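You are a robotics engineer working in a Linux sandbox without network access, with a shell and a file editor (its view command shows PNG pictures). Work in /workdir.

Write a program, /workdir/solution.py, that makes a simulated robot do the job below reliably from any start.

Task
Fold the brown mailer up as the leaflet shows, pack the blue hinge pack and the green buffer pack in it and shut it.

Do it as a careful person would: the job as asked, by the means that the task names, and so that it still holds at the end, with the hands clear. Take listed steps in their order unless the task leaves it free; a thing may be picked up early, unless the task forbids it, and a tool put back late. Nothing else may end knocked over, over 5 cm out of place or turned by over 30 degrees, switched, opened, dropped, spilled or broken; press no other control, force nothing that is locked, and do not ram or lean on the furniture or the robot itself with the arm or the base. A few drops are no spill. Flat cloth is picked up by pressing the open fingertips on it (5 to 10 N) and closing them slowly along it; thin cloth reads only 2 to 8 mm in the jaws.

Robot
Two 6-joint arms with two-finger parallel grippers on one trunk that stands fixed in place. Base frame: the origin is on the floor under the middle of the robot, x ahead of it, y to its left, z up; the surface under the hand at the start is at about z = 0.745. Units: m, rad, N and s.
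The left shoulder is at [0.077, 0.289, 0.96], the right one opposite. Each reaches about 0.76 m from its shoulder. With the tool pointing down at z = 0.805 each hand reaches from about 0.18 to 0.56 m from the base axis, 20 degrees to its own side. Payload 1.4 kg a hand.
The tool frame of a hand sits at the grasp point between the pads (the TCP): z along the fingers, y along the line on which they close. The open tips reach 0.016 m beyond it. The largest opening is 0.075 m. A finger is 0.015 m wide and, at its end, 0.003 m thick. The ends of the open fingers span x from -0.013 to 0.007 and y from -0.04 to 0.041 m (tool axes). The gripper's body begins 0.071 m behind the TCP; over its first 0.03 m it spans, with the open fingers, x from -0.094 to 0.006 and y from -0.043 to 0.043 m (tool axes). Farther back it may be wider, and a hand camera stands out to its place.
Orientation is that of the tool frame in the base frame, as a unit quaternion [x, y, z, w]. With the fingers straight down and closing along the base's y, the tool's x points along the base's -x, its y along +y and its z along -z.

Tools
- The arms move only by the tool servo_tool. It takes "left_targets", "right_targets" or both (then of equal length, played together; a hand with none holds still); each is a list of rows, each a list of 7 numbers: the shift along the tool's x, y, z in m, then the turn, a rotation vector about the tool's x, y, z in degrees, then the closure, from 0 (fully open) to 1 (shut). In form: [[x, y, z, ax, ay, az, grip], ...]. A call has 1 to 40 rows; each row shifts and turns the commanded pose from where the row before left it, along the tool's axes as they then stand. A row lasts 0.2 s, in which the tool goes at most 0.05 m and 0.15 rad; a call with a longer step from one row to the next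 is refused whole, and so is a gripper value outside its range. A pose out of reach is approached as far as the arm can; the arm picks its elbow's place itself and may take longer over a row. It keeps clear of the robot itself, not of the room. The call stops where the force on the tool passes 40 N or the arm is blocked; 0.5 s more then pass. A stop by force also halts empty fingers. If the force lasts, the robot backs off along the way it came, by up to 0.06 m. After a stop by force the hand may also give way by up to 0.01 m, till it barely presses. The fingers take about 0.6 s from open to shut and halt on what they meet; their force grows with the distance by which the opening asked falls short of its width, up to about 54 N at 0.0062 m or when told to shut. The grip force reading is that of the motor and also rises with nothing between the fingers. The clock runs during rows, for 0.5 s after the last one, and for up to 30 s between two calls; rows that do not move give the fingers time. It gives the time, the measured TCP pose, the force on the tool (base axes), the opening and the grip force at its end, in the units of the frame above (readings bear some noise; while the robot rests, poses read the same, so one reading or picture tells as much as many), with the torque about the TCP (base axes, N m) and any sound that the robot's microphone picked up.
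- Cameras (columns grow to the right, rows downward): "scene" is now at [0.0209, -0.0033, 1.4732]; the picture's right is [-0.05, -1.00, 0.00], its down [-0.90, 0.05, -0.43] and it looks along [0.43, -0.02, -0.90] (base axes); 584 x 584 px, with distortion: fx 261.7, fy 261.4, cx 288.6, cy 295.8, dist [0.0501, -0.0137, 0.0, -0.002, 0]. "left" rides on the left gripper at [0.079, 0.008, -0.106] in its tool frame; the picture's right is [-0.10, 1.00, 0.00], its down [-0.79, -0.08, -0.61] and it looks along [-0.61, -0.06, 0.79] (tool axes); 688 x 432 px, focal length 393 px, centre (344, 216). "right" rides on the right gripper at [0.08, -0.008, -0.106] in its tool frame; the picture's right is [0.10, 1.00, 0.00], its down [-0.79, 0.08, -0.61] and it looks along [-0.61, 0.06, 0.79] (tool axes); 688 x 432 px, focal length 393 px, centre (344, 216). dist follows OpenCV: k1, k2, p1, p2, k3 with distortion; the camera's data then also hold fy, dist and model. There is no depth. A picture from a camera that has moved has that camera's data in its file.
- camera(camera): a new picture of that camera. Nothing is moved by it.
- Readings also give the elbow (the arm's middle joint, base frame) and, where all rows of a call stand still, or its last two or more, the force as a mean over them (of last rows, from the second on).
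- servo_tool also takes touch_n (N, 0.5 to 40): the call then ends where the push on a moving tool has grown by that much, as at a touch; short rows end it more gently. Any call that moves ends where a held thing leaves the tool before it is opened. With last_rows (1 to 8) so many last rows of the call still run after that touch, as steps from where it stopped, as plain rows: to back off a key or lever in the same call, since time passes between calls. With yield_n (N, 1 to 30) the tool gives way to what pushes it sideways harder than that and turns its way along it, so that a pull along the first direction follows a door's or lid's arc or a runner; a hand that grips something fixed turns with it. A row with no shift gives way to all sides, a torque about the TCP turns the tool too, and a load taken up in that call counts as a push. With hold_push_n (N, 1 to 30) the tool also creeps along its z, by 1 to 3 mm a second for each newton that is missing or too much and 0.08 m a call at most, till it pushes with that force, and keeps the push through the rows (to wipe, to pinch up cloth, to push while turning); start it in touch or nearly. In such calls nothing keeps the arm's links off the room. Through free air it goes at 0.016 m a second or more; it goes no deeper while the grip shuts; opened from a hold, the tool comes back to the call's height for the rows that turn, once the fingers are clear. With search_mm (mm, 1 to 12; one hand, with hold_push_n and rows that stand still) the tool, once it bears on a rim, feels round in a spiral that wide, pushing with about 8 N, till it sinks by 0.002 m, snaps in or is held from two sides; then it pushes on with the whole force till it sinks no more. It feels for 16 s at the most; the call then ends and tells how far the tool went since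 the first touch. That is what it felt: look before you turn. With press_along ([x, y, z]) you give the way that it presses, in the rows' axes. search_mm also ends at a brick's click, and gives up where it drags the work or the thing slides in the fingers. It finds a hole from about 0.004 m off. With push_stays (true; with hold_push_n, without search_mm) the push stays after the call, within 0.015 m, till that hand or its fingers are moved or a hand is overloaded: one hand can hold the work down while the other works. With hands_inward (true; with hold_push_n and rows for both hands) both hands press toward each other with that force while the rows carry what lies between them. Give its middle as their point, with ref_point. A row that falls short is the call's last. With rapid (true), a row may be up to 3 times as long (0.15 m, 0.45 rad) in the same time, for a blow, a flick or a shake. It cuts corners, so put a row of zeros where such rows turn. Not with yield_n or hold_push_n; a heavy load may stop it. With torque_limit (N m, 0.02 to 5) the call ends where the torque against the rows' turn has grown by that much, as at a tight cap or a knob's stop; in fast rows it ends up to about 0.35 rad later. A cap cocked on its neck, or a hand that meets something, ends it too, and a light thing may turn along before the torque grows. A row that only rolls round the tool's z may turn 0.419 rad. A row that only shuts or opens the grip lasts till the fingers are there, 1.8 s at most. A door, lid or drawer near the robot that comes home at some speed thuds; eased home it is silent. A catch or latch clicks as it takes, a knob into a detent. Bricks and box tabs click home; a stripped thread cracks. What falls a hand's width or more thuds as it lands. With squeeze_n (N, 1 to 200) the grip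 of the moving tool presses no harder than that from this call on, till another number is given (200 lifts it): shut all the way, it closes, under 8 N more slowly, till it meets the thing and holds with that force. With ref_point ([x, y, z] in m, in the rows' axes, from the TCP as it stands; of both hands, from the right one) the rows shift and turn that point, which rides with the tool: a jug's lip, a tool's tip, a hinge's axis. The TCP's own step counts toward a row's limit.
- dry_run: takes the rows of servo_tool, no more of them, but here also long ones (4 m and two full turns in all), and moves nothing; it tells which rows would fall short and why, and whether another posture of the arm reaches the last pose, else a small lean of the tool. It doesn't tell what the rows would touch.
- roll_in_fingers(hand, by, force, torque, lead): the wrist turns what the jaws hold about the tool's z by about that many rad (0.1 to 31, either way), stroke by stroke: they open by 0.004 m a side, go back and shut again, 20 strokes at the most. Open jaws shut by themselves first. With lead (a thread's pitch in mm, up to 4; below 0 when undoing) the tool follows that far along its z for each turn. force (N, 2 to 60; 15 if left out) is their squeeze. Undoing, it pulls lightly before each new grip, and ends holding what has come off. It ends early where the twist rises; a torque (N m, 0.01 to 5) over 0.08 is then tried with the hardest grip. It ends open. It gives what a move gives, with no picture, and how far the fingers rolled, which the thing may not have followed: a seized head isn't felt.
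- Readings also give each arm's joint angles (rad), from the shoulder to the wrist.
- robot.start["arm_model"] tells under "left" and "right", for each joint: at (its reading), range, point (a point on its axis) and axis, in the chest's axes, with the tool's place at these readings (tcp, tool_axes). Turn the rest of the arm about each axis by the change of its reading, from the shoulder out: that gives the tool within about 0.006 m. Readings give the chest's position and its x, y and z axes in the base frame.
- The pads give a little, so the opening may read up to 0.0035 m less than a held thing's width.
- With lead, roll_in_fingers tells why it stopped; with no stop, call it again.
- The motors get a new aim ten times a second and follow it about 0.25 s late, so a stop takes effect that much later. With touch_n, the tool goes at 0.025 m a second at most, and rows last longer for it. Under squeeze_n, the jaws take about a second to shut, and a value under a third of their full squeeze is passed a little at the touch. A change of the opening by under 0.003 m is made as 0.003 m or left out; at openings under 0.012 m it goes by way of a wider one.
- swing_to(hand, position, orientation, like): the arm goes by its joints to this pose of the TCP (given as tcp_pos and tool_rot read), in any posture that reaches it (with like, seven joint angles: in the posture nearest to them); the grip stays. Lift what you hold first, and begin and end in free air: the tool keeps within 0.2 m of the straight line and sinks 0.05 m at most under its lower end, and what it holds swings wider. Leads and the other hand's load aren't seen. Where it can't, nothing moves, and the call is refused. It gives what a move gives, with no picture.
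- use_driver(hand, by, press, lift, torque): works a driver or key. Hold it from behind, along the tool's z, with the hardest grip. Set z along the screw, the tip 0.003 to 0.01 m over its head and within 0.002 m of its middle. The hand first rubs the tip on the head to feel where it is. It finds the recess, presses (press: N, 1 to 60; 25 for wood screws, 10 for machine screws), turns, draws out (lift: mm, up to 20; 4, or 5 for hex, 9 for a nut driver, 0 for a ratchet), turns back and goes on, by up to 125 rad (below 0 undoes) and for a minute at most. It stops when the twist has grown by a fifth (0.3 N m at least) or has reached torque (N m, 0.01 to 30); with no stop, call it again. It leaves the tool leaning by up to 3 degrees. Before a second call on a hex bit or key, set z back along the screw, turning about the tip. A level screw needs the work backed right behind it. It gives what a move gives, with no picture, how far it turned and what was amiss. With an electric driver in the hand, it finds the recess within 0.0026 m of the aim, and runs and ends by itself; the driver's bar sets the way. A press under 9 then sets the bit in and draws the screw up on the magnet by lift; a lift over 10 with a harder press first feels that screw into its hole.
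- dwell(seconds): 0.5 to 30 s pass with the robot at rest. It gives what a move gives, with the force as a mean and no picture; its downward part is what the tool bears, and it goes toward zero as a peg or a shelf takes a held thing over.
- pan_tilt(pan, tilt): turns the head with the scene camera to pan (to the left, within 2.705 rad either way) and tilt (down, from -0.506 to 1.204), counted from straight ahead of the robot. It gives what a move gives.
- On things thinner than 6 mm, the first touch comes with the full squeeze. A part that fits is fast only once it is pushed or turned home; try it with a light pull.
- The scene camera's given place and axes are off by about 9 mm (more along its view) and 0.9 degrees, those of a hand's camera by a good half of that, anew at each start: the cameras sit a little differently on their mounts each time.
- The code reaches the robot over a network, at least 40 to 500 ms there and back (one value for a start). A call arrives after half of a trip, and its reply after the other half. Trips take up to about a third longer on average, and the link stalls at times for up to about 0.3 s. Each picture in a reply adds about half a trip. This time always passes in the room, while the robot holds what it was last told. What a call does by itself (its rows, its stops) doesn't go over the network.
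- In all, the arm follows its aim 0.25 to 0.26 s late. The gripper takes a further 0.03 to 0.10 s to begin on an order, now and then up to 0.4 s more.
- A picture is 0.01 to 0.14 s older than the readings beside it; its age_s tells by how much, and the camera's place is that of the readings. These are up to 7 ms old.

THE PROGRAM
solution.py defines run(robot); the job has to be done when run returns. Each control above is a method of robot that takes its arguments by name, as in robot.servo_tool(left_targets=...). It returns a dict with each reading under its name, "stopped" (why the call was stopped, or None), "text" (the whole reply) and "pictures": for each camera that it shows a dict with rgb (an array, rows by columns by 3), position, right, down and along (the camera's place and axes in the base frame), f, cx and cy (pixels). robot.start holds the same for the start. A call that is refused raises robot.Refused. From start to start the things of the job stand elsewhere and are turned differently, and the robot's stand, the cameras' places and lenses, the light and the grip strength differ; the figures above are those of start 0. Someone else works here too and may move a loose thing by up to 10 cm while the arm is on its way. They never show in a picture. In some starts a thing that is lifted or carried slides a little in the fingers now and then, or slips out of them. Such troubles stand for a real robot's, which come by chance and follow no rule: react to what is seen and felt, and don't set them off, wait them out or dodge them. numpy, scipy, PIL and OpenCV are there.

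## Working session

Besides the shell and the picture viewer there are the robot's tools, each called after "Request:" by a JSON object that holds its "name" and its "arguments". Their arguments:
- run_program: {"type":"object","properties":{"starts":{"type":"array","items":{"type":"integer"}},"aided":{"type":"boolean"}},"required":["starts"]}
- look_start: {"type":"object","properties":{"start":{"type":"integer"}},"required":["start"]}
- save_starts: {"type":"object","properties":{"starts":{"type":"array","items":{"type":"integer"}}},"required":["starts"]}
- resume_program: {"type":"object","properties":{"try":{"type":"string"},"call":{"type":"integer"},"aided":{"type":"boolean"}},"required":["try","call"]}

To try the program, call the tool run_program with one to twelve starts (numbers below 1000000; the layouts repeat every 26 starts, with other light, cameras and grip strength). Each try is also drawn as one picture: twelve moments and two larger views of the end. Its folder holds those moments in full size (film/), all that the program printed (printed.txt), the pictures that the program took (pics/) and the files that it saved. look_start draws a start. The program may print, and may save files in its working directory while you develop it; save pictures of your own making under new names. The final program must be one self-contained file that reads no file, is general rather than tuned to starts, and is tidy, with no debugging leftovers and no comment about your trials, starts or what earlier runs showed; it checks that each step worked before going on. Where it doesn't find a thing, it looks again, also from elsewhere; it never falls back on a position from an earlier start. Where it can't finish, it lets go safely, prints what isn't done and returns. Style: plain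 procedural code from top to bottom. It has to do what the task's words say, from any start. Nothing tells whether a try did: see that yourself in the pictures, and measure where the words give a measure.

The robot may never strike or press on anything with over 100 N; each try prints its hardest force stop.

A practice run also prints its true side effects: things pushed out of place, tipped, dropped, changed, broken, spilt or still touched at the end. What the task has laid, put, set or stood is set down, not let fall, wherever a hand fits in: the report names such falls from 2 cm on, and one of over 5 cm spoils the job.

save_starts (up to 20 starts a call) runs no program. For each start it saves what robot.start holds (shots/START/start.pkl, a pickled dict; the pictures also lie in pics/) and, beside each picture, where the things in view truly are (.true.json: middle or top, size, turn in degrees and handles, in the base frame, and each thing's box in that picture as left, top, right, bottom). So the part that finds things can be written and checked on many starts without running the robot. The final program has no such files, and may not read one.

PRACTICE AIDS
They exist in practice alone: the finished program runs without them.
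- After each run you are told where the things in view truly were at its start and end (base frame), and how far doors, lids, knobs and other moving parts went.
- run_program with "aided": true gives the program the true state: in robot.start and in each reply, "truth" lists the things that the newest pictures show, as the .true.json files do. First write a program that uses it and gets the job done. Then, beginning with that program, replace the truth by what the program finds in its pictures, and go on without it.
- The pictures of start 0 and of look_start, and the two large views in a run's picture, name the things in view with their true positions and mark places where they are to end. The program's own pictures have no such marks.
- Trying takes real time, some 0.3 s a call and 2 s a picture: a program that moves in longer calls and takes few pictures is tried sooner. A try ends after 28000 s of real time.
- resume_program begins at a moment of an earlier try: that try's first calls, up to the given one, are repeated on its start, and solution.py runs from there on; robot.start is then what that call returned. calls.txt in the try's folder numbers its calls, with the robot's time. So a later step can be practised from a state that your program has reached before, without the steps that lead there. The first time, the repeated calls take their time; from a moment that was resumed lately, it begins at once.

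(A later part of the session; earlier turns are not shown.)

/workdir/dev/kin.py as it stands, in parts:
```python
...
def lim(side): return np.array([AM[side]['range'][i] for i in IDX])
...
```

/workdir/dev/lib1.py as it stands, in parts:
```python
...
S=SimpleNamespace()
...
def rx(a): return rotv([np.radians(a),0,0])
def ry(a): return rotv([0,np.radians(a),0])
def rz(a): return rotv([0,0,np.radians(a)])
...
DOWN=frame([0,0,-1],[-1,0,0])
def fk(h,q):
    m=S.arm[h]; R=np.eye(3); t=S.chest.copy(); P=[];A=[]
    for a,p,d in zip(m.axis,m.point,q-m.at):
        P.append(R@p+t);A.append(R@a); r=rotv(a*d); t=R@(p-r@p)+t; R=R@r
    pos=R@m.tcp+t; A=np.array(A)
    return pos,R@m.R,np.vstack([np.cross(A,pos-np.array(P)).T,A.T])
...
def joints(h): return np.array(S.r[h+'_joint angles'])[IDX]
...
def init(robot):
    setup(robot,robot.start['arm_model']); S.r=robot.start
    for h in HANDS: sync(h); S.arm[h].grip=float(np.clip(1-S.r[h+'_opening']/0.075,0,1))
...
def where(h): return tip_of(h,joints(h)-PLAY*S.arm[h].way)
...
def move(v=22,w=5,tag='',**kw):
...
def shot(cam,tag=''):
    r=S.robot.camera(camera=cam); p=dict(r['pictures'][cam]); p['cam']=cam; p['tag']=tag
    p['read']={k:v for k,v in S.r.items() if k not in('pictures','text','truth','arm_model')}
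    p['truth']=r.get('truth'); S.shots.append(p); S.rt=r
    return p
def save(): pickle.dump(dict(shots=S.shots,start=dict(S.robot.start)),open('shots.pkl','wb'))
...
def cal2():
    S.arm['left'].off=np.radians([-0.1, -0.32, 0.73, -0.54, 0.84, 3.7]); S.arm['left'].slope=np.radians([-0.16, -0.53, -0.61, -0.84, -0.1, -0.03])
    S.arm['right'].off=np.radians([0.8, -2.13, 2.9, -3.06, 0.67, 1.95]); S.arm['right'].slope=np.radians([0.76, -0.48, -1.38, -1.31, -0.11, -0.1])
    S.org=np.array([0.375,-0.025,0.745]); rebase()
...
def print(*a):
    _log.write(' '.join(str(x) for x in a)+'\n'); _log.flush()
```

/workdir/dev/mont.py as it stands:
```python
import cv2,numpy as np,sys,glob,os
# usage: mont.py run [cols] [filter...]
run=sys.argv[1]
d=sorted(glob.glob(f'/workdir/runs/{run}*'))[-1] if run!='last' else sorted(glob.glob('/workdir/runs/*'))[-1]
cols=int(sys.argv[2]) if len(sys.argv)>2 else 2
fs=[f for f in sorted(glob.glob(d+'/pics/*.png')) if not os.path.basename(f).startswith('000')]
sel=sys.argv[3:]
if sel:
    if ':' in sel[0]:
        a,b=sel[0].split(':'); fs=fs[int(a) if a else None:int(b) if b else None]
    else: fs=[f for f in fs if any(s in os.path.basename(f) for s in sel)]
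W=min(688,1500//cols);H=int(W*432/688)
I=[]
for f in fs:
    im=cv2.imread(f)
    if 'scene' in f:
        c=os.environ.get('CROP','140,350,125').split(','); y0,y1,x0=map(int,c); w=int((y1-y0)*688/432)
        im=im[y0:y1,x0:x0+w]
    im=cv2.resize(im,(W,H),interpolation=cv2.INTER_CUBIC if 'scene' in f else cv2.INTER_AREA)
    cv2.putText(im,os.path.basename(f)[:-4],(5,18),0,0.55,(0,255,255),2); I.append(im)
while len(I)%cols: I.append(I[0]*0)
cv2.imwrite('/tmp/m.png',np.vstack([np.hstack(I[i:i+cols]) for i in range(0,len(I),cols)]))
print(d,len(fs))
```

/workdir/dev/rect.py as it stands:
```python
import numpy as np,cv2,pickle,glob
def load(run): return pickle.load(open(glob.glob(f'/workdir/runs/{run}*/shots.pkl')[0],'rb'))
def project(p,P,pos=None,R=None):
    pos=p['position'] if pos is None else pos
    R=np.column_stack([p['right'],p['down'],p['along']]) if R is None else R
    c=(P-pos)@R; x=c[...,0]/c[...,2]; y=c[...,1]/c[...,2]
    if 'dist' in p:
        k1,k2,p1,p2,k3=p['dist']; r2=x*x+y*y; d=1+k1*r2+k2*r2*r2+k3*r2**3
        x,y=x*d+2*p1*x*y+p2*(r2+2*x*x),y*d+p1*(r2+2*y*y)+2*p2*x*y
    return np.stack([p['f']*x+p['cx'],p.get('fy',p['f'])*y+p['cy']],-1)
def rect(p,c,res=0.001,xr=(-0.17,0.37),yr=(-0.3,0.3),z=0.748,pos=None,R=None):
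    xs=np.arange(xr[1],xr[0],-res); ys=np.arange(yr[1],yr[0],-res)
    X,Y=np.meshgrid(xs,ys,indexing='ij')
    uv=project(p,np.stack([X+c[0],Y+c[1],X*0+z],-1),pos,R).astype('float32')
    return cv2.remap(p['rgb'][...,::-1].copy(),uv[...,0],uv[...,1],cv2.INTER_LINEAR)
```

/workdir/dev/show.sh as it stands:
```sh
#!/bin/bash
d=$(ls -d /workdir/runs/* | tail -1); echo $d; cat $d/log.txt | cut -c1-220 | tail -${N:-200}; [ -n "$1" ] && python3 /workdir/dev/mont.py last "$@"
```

```bash
cd /workdir; dev/show.sh
```

```text
/workdir/runs/014_start2
 t=2 l at [-98.8 249.8 151. ] err [ 1.2 -0.2  1. ] [ 0.2 -0.6  0.1] F [0.9, 0.0, 0.0] op 75.1
 t=2 r at [   0.1 -250.9  149. ] err [ 0.1 -0.9 -1. ] [-0.1  0.2 -0.1] F [-1.7, -0.4, 0.2] op 0.0
 t=6 r at [-41.9 -29.6  14.2] err [-1.9  0.4 -0.8] [-0.2  0.2  0.2] F [-0.9, -0.7, 0.1] op 0.0
 t=8 r at [-41.3 -26.8   5.6] err [-1.3  3.2 21.6] [ 2.4  1.4 -0.3] F [-1.3, -6.5, 13.4] op 0.0
   >> box [1. 4. 1.] yaw 0 tilt 0 lfe=34 (16)
   >> box [1. 4. 1.] yaw 0 tilt 0 lfe=11 (16)
   >> box [1. 4. 1.] yaw 0 tilt 0 lfe=21 (16)
60 0 at 54.3 54.3 [1.1, 1.3, -1.4] [ 0.3  2.8 -2. ] free 24.6 24.6
   >> box [1. 5. 1.] yaw 0 tilt 0 lfe=25 (16)
60 5 at 54.7 54.8 [0.5, 1.9, -2.7] [ 1.7  2.4 -2. ] free 29.5 29.5
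   >> box [1. 5. 1.] yaw 0 tilt 0 lfe=30 (16)
90 0 at 84.4 84.4 [0.3, 1.4, -1.5] [ 1.8  2.2 -0.7] free 40.6 40.6
   >> box [1. 5. 1.] yaw 0 tilt 0 lfe=41 (16)
90 0 at 84.4 84.4 [0.7, 0.6, 0.0] [ 0.1  2.6 -0.3] free 42.9 42.9
   >> box [1. 5. 1.] yaw 0 tilt 0 lfe=43 (16)
90 10 at 85.9 86.3 [1.5, 1.3, -0.5] [ 0.3  2.  -0.5] free 49.5 49.5
   >> box [1. 6. 1.] yaw 0 tilt 0 lfe=50 (16)
110 0 at 106.7 106.7 [-1.3, 0.2, 1.2] [ 0.1  0.9 -0.8] free 54.0 54.0
   >> box [1. 6. 1.] yaw 0 tilt 0 lfe=54 (16)
125 0 at 120.8 120.8 [-1.1, 1.2, 0.5] [-0.   0.7  0.1] free 60.7 60.7
   >> box [1. 6. 1.] yaw 0 tilt 0 lfe=61 (16)
140 0 at 136.9 136.9 [-1.2, 2.0, 1.7] [-0.8  1.  -1.2] free 69.3 69.3
   >> box [1. 6. 1.] yaw 0 tilt 0 lfe=69 (16)
140 5 at 136.5 136.8 [-1.0, 1.8, 1.5] [-0.6  0.1 -0.1] free 79.9 79.9
   >> box [1. 6. 1.] yaw 0 tilt 0 lfe=80 (16)
160 0 at 156.5 156.5 [-1.3, 1.8, 1.8] [-0.2  0.9  0.3] free 85.1 85.1
   >> box [1. 7. 1.] yaw 0 tilt 0 lfe=85 (16)
175 0 at 170.7 170.7 [-0.7, 1.1, 2.4] [ 0.4 -1.   2. ] free 91.3 91.3
   >> box [1. 7. 1.] yaw 0 tilt 0 lfe=91 (16)
175 5 at 170.9 170.9 [0.6, 1.9, 1.1] [-0.7 -0.9  1.5] free 101.9 101.9
   >> box [1. 7. 1.] yaw 0 tilt 0 lfe=102 (16)
```

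```bash
cd /workdir; cat > dev/e7.py <<'EOF'
def run(robot):
    init(robot); cal2()
    move(left=([-20,250,150],DOWN,0),right=([0,-250,150],DOWN,1))
    RL=rx(-45)@rz(-90)@DOWN
    move(left=([0,160,95],RL,0))
    for a,g in ((0,1),(90,1),(90,0),(-45,1),(135,1)):
        move(right=[([0,-70,60],rz(a)@DOWN,g)]*4); p=shot('left'); p['tip']=where('right'); p['own']=where('left')
    move(left=([0,330,170],RL,0))
    for a,g in ((0,1),(90,1)):
        move(right=[([0,-70,60],rz(a)@DOWN,g)]*4); p=shot('left'); p['tip']=where('right'); p['own']=where('left')
    out=[]
    for R in (rx(25)@DOWN,ry(-30)@DOWN,rx(40)@rz(90)@DOWN):
        move(right=[([0,-30,60],R,1),([0,-30,10],R)])
        for z in (0,-5,-10,-15,-20,-10,0):
            move(right=([0,-30,z],R),v=5); a=S.arm['right']; q=joints('right'); J=fk('right',q)[2]
            qc=a.q+LAG*a.way-SAG
            out.append((qc-q,J.T@np.r_[S.r['right_ft_force'],S.r['right_moment']]))
            print(np.round(np.degrees(out[-1][0]),2).tolist(),np.round(out[-1][1],2).tolist())
        move(right=([0,-30,60],R))
    X=np.array(out); print('K',[(-(X[:,0,i]@X[:,1,i])/(X[:,0,i]@X[:,0,i])).round(1) for i in range(6)])
    save()
EOF
cat dev/lib1.py dev/e7.py > solution.py
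```

```text
(no output)
```

Request:
{"name": "run_program", "arguments": {"starts": [2], "aided": true}}

```text
start 2: the program ran to its end; ended at 82 s after 44 calls; force stops 0; side effects: none; picture: runs/015_start2/film.png
truly, at the start (base frame, m): brown mailer middle [0.375, -0.025, 0.746], turned -90.0 degrees; blue hinge pack middle [0.44, 0.312, 0.755], turned 83.0 degrees; brown mailer inside top [0.379, -0.025, 0.748], turned -90.0 degrees; green buffer pack middle [0.389, -0.379, 0.754], turned -79.0 degrees; brown mailer left front ear middle [0.276, 0.11, 0.746], turned to -0.0 degrees (shut 90.0, open 0.0); brown mailer right front ear middle [0.276, -0.16, 0.746], turned to -0.0 degrees (shut 90.0, open 0.0); brown mailer front wall middle [0.275, -0.025, 0.746], turned to 0.0 degrees (shut 90.0, open 0.0); brown mailer left outer wall middle [0.375, 0.117, 0.746], turned to 0.0 degrees (shut 90.0, open 0.0); brown mailer right outer wall middle [0.375, -0.167, 0.746], turned to 0.0 degrees (shut 90.0, open 0.0); brown mailer right wall top middle [0.375, -0.205, 0.746], turned to 0.0 degrees (shut 90.0, open 0.0); brown mailer left wall top middle [0.375, 0.155, 0.746], turned to 0.0 degrees (shut 90.0, open 0.0); brown mailer right inner wall middle [0.375, -0.242, 0.746], turned to 0.0 degrees (shut 90.0, open 0.0); brown mailer left inner wall middle [0.375, 0.192, 0.746], turned to 0.0 degrees (shut 90.0, open 0.0); brown mailer right back ear middle [0.474, -0.16, 0.746], turned to 0.0 degrees (shut 90.0, open 0.0); brown mailer left back ear middle [0.474, 0.11, 0.746], turned to 0.0 degrees (shut 90.0, open 0.0); brown mailer back wall middle [0.476, -0.025, 0.746], turned to -0.0 degrees (shut 90.0, open 0.0)
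truly, at the end (base frame, m): brown mailer middle [0.384, -0.014, 0.747], turned -90.0 degrees; blue hinge pack middle [0.44, 0.312, 0.755], turned 83.0 degrees; brown mailer inside top [0.388, -0.014, 0.748], turned -90.0 degrees; green buffer pack middle [0.389, -0.379, 0.754], turned -79.0 degrees; brown mailer right outer wall middle [0.384, -0.156, 0.747], turned to 0.0 degrees (shut 90.0, open 0.0); brown mailer front wall middle [0.284, -0.014, 0.747], turned to 0.0 degrees (shut 90.0, open 0.0); brown mailer back wall middle [0.485, -0.014, 0.747], turned to -0.0 degrees (shut 90.0, open 0.0); brown mailer right front ear middle [0.285, -0.149, 0.747], turned to 0.0 degrees (shut 90.0, open 0.0); brown mailer right wall top middle [0.385, -0.194, 0.747], turned to -0.0 degrees (shut 90.0, open 0.0); brown mailer right back ear middle [0.484, -0.149, 0.747], turned to 0.0 degrees (shut 90.0, open 0.0); brown mailer right inner wall middle [0.385, -0.23, 0.747], turned to -0.0 degrees (shut 90.0, open 0.0); brown mailer left outer wall middle [0.384, 0.129, 0.747], turned to 0.0 degrees (shut 90.0, open 0.0); brown mailer left inner wall middle [0.384, 0.203, 0.747], turned to 0.0 degrees (shut 90.0, open 0.0); brown mailer left front ear middle [0.285, 0.121, 0.747], turned to 0.0 degrees (shut 90.0, open 0.0); brown mailer lid middle [0.584, -0.013, 0.747], turned to 0.0 degrees (shut 90.0, open 0.0); brown mailer left back ear middle [0.483, 0.121, 0.747], turned to 0.0 degrees (shut 90.0, open 0.0)
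truly, parts that move: brown mailer left front ear turns from 90 (shut) to 0 (open) degrees: -0 at the start, -0 to -0 on the way, 0 at the end; brown mailer right front ear turns from 90 (shut) to 0 (open) degrees: -0 at the start, -0 to -0 on the way, 0 at the end; brown mailer front wall turns from 90 (shut) to 0 (open) degrees: 0 at the start, 0 to 0 on the way, 0 at the end; brown mailer left outer wall turns from 90 (shut) to 0 (open) degrees: 0 at the start, 0 to 0 on the way, 0 at the end; brown mailer right outer wall turns from 90 (shut) to 0 (open) degrees: 0 at the start, 0 to 0 on the way, 0 at the end; brown mailer right wall top turns from 90 (shut) to 0 (open) degrees: 0 at the start, 0 to 0 on the way, -0 at the end; brown mailer left wall top turns from 90 (shut) to 0 (open) degrees: 0 at the start, 0 to 0 on the way, 0 at the end; brown mailer right inner wall turns from 90 (shut) to 0 (open) degrees: 0 at the start, 0 to 0 on the way, -0 at the end
```

```bash
cd /workdir; dev/show.sh 2
```

```text
/workdir/runs/015_start2
 t=2 l at [-19.4 250.2 149.1] err [ 0.6  0.2 -0.9] [0.2 0.1 0. ] F [-2.1, 0.9, -0.8] op 75.1
 t=2 r at [   0.2 -250.7  148.6] err [ 0.2 -0.7 -1.4] [ 0.   0.  -0.1] F [-2.2, -0.4, 0.1] op 0.0
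 t=7 l at [  0.6 160.   94.6] err [ 0.6  0.  -0.4] [-0.  -0.1  0.2] F [-2.8, -0.1, 0.2] op 75.1
 t=10 r at [  0.1 -69.4  60.6] err [0.1 0.6 0.6] [ 0.1 -0.2 -0.1] F [-2.2, -0.5, -0.2] op 0.0
 t=15 r at [ -0.4 -70.5  60.1] err [-0.4 -0.5  0.1] [-0.2  0.2 -0.1] F [1.2, 1.4, -0.5] op 0.0
 t=17 r at [ -1.1 -70.2  60.2] err [-1.1 -0.2  0.2] [-0.  -0.   0.2] F [1.2, 1.4, -0.7] op 74.4
 t=24 r at [  0.3 -71.5  60.1] err [ 0.3 -1.5  0.1] [-0.  -0.1 -0. ] F [0.5, 0.6, -1.6] op 0.0
 t=33 r at [ -0.1 -70.9  61.3] err [-0.1 -0.9  1.3] [-0.2 -0.  -0. ] F [1.6, 1.3, -1.2] op 0.0
 t=35 l at [  1.  327.6 170. ] err [ 1.  -2.4 -0. ] [0.1 0.  0.5] F [-1.5, -1.1, 0.4] op 75.1
 t=42 r at [  0.4 -70.3  60.7] err [ 0.4 -0.3  0.7] [-0.2 -0.2  0.1] F [0.4, 1.0, -0.3] op 0.0
 t=47 r at [ -0.2 -71.   61.2] err [-0.2 -1.   1.2] [-0.2 -0.   0.2] F [1.4, 0.5, -1.4] op 0.0
 t=52 r at [ -0.7 -31.5  10. ] err [-0.7 -1.5  0. ] [-0.3  0.  -0.2] F [-0.7, 0.1, 1.2] op 0.0
 t=53 r at [ -0.3 -30.9   6.7] err [-0.3 -0.9  6.7] [ 0.1  0.1 -0.3] F [0.0, -1.1, 4.4] op 0.0
[-0.06, 1.72, 0.39, -1.44, -0.28, 0.2] [-0.37, -1.52, -0.63, 0.12, -0.2, 0.05]
 t=54 r at [ -1.2 -29.6   6.7] err [-1.2  0.4 11.7] [ 0.6  0.5 -0.2] F [-1.3, -2.1, 6.2] op 0.0
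[-0.0, 2.3, 0.48, -2.18, 0.41, 0.2] [-0.35, -1.86, -0.34, 0.48, -0.28, 0.01]
 t=54 r at [ -1.9 -30.1   5.8] err [-1.9 -0.1 15.8] [ 1.3  1.  -0.4] F [-1.0, -4.3, 9.5] op 0.0
[0.34, 2.78, 0.44, -2.85, 1.21, 0.2] [-1.16, -2.94, -0.7, 0.62, -0.29, 0.03]
 t=55 r at [ -1.4 -29.6   5.9] err [-1.4  0.4 20.9] [ 1.8  1.1 -0.5] F [-1.0, -4.9, 11.2] op 0.0
[0.51, 3.44, 0.48, -3.45, 1.73, 0.2] [-1.3, -3.5, -0.91, 0.69, -0.36, 0.0]
 t=56 r at [ -1.9 -29.4   5.5] err [-1.9  0.6 25.5] [ 2.5  1.6 -0.6] F [-2.7, -5.9, 13.5] op 0.0
[0.8, 3.94, 0.51, -4.16, 2.59, 0.2] [-1.25, -4.01, -0.62, 1.06, -0.64, 0.02]
 t=57 r at [ -0.6 -29.2   6.7] err [-0.6  0.8 16.7] [ 2.3  1.6 -0.8] F [0.3, -1.6, 6.4] op 0.0
[0.8, 0.94, 0.57, -2.15, 2.41, -0.03] [-0.57, -2.29, -1.04, 0.09, -0.39, 0.05]
 t=58 r at [ -0.8 -29.1   6.9] err [-0.8  0.9  6.9] [ 1.3  1.2 -0.6] F [-1.5, -0.4, 0.8] op 0.0
[0.34, -0.35, 0.08, -0.91, 1.32, -0.03] [0.25, -0.01, 0.43, 0.32, -0.16, -0.03]
 t=59 r at [  1.  -30.3  63.4] err [ 1.  -0.3  3.4] [ 0.8  0.2 -0.5] F [1.0, -0.9, -1.2] op 0.0
 t=62 r at [ -1.4 -31.6  10.3] err [-1.4 -1.6  0.3] [-0.1  0.1 -0.1] F [0.0, -0.2, 1.0] op 0.0
 t=63 r at [ -1.1 -31.8   9.6] err [-1.1 -1.8  9.6] [-0.2 -0.   0. ] F [-3.7, -1.6, 8.6] op 0.0
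[0.22, 2.49, 0.36, -2.22, 0.22, 0.42] [0.39, -2.36, -0.28, 0.51, 0.05, -0.09]
 t=64 r at [ -1.1 -31.9   9.1] err [-1.1 -1.9 14.1] [-0.4 -0.2 -0.1] F [-4.5, -1.2, 12.0] op 0.0
[0.11, 3.24, 0.5, -3.18, -0.06, 0.3] [0.71, -3.55, -0.92, 0.4, -0.01, -0.07]
 t=65 r at [ -1.1 -32.6   9. ] err [-1.1 -2.6 19. ] [-0.8 -0.5 -0. ] F [-5.4, -2.8, 16.7] op 0.0
[-0.06, 4.11, 0.5, -4.06, -0.58, 0.42] [0.41, -4.9, -1.19, 0.61, 0.25, -0.14]
 t=66 r at [ -0.3 -32.5   8.7] err [-0.3 -2.5 23.7] [-0.9 -0.7  0.1] F [-6.5, -4.1, 19.7] op 0.0
[-0.06, 4.88, 0.59, -4.77, -0.69, 0.65] [0.24, -5.69, -1.18, 0.82, 0.43, -0.17]
 t=66 r at [  0.2 -31.3   8.9] err [ 0.2 -1.3 28.9] [-1.  -1.1  0.5] F [-8.8, -2.9, 22.0] op 0.0
[-0.29, 5.72, 0.67, -5.41, -0.98, 0.93] [1.17, -6.36, -1.32, 0.91, 0.11, -0.12]
 t=67 r at [  0.9 -31.6   9.4] err [ 0.9 -1.6 19.4] [-1.2 -1.2  0.4] F [-5.5, -1.6, 10.5] op 0.0
[-0.29, 2.44, 0.09, -2.85, -1.21, 0.93] [0.78, -2.85, -0.2, 0.66, -0.0, -0.06]
 t=69 r at [  3.6 -28.6  11. ] err [ 3.6  1.4 11. ] [-0.2 -1.3  0.4] F [0.7, 0.4, 0.8] op 0.0
[-0.06, 0.76, -0.31, -0.44, -0.58, 0.93] [-0.02, -0.4, -0.46, -0.17, 0.02, -0.03]
 t=70 r at [  0.8 -30.   63.8] err [ 0.8 -0.   3.8] [-0.5 -0.6  0. ] F [0.0, 1.0, -1.0] op 0.0
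 t=75 r at [ -0.2 -33.1  10.2] err [-0.2 -3.1  0.2] [-0.2  0.   0. ] F [0.0, 0.5, 1.7] op 0.0
 t=76 r at [  0.1 -31.3   9.5] err [ 0.1 -1.3  9.5] [1.  0.2 0.1] F [-2.1, -1.5, 6.3] op 0.0
[0.44, 2.23, 0.32, -1.81, 0.78, 0.16] [0.01, -1.79, -0.29, 0.25, -0.38, 0.1]
 t=77 r at [  0.7 -29.3   9. ] err [ 0.7  0.7 14. ] [1.6 0.1 0.3] F [-2.0, -3.1, 8.9] op 0.0
[0.44, 2.84, 0.41, -2.12, 1.29, 0.1] [-0.51, -2.64, -0.61, 0.24, -0.39, 0.1]
 t=77 r at [  3.  -27.3   9.4] err [ 3.   2.7 19.4] [ 2.5 -0.2  0.3] F [-2.9, -4.1, 11.6] op 0.0
[0.66, 3.46, 0.48, -2.08, 2.1, -0.01] [-0.63, -3.39, -0.68, 0.35, -0.51, 0.14]
 t=78 r at [  4.9 -24.9   8.4] err [ 4.9  5.1 23.4] [ 3.4 -0.4  0.2] F [-3.8, -5.9, 14.2] op 0.0
[0.78, 3.86, 0.52, -1.79, 2.78, -0.24] [-0.98, -4.11, -0.64, 0.48, -0.58, 0.15]
 t=79 r at [  7.2 -21.7   8.8] err [ 7.2  8.3 28.8] [ 4.4 -0.7  0.5] F [-5.5, -7.6, 16.8] op 0.0
[0.84, 4.39, 0.71, -1.73, 3.59, -0.3] [-1.16, -4.65, -0.28, 0.79, -0.78, 0.28]
 t=80 r at [  8.2 -22.1  10. ] err [ 8.2  7.9 20. ] [ 3.8 -0.9  0.4] F [-1.1, -1.4, 6.3] op 0.0
[0.67, 1.27, 0.85, 0.11, 2.9, -0.24] [-0.23, -2.12, -0.8, -0.09, -0.39, 0.06]
 t=81 r at [  7.2 -23.8  10.3] err [ 7.2  6.2 10.3] [ 2.3 -1.4  0.5] F [1.2, 0.9, -0.4] op 0.0
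[0.15, 0.04, 0.13, 1.18, 1.29, -0.01] [0.02, -0.16, -0.54, -0.32, 0.0, -0.07]
 t=82 r at [  0.2 -31.5  64. ] err [ 0.2 -1.5  4. ] [0.8 0.1 0.2] F [-0.5, -0.3, -1.3] op 0.0
K [np.float64(66.8), np.float64(61.4), np.float64(76.4), np.float64(10.7), np.float64(11.2), np.float64(7.4)]
/workdir/runs/015_start2 7
```

View /tmp/m.png

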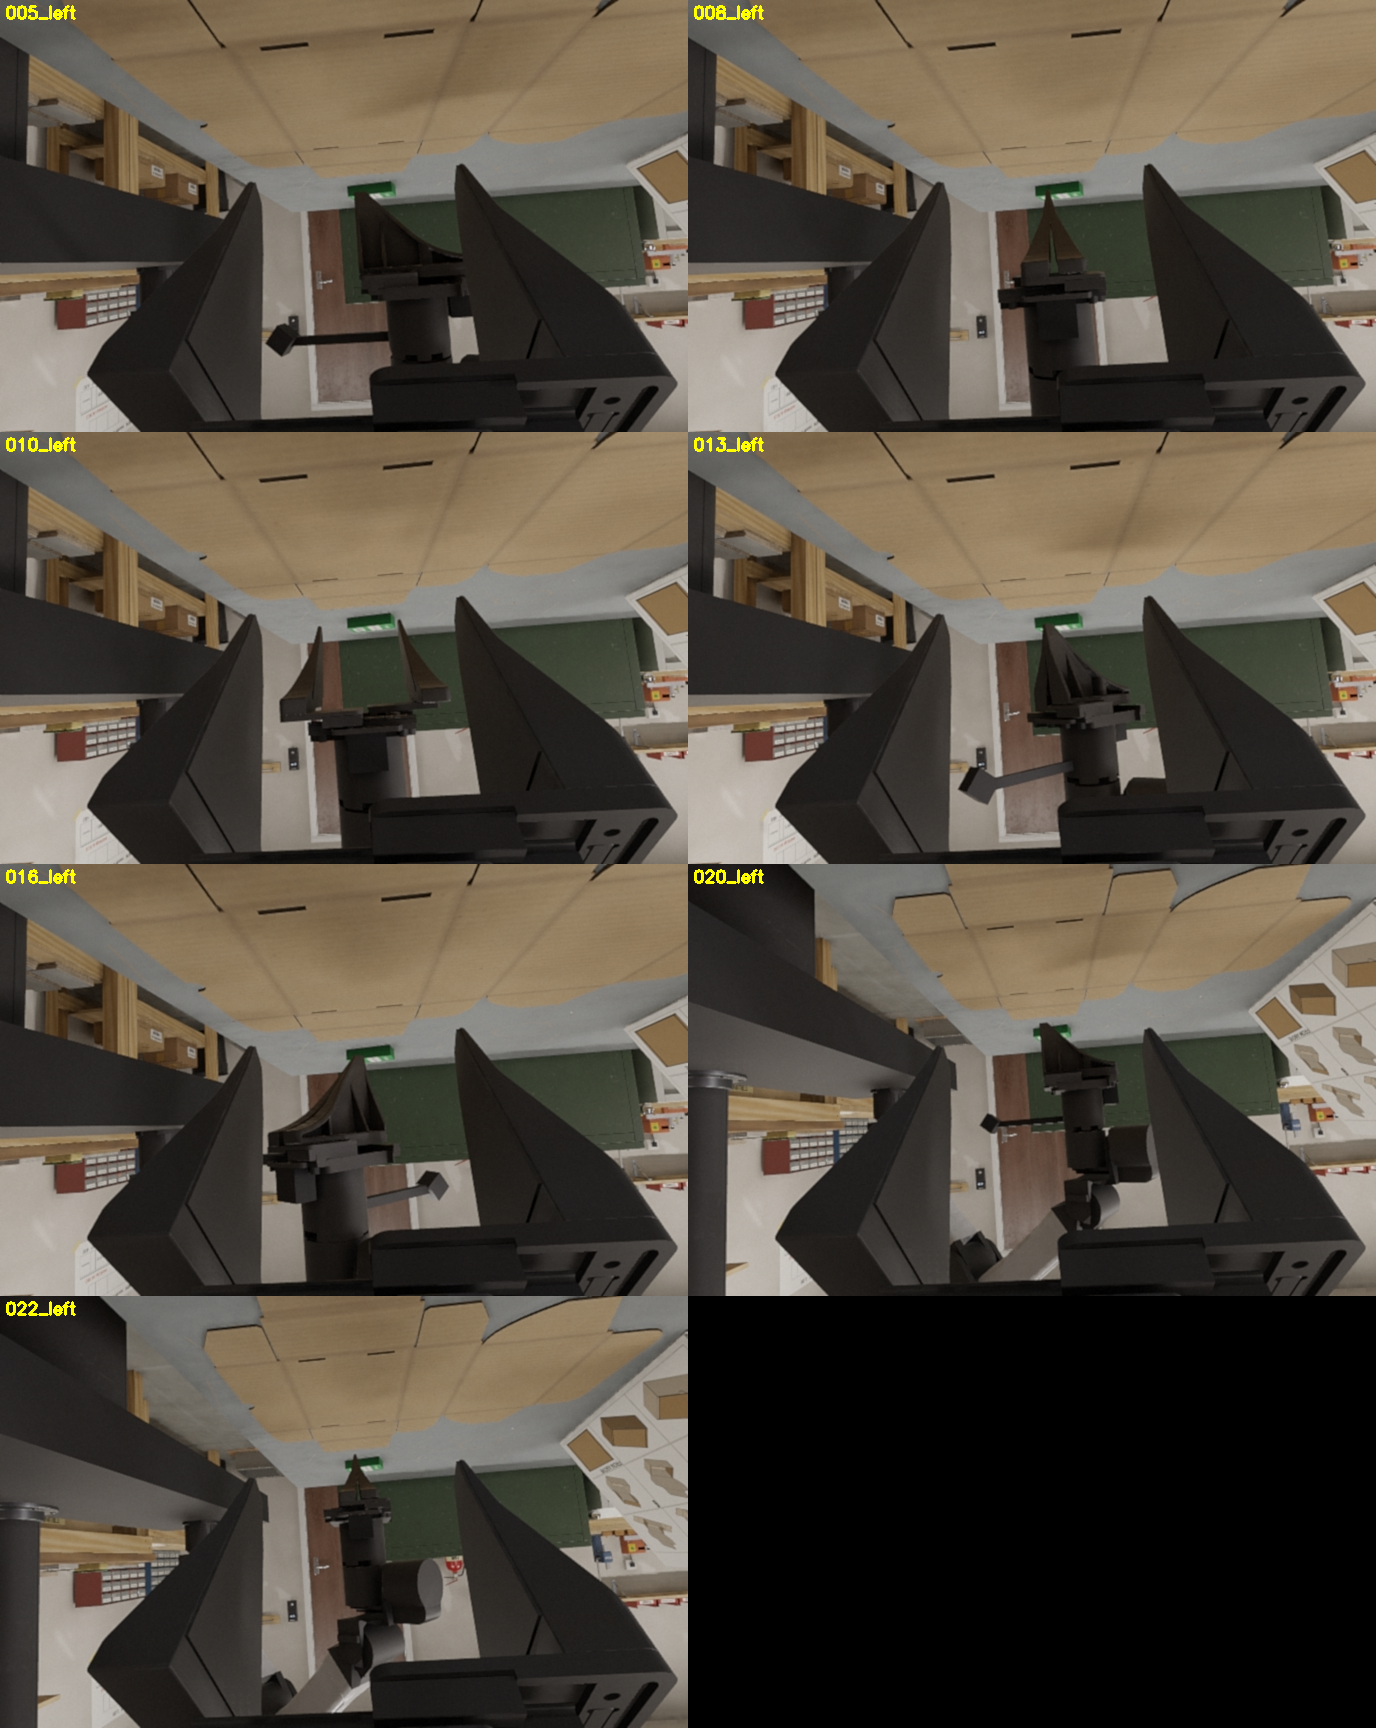

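```bash
cd /workdir; cat > /tmp/g.py <<'EOF'
import sys; sys.path.insert(0,'/workdir/dev')
from rect import *
from scipy.spatial.transform import Rotation as Rot
D=load('015'); out=[]
for i,ax,off in ((0,0,0),(5,0,0),(1,1,-30),(2,1,-30)):
    p=D['shots'][i]; r=p['read']; Rr=Rot.from_quat(r['left_tool_rot']).as_matrix(); R0=np.column_stack([p['right'],p['down'],p['along']])
    tp,Rt=p['own']; pos=tp+Rt@(Rr.T@(p['position']-r['left_tcp_pos'])*1e3-[0,0,16]); R=Rt@Rr.T@R0
    tip,RR=p['tip']; us=np.arange(-130,110,.4); zs=np.arange(-260,20,.4); U,Z=np.meshgrid(us,zs)
    P=np.stack([U,U*0+off,Z] if ax==0 else [U*0+off,U+10,Z],-1)@RR.T+tip
    uv=project(p,P,pos,R).astype('float32'); im=cv2.remap(p['rgb'][...,::-1].copy(),uv[...,0],uv[...,1],cv2.INTER_CUBIC)
    im=(255*(im/255.)**.55).astype('uint8')
    for u in range(-120,110,20):
        x=int((u-(10 if ax else 0)+130)/.4); cv2.line(im,(x,0),(x,700),(0,200,200),1); cv2.putText(im,str(u),(x,12),0,.4,(0,0,255),1)
    for z in range(-260,20,20):
        y=int((z+260)/.4); cv2.line(im,(0,y),(600,y),(0,200,200),1); cv2.putText(im,str(z),(0,y),0,.4,(0,0,255),1)
    out.append(im)
cv2.imwrite('/tmp/m.png',np.vstack([np.hstack(out[:2]),np.hstack(out[2:])]))
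import kin
p,R,P,A=kin.fk('right',[0,.9,1.5,0,0,0],True); print(np.round((P-p)@R*1e3),np.round(A@R,2)); print(np.degrees(kin.lim('right')))
EOF
python3 /tmp/g.py
```

```text
[[ 322.  321. -166.]
 [ 279.  338. -166.]
 [  16.  319. -166.]
 [ -44.   74. -166.]
 [ -84.    0. -166.]
 [ -44.   -0. -131.]] [[-0.68  0.74  0.  ]
 [ 0.   -0.    1.  ]
 [ 0.   -0.    1.  ]
 [ 0.   -0.    1.  ]
 [ 1.   -0.   -0.  ]
 [-0.    0.    1.  ]]
[[-148.0001551   173.00002258]
 [ -88.0000148   118.00008495]
 [   2.00019566  175.00021824]
 [ -88.0000148    88.0000148 ]
 [   2.00019566  178.00022526]
 [-118.00008495  118.00008495]]
```

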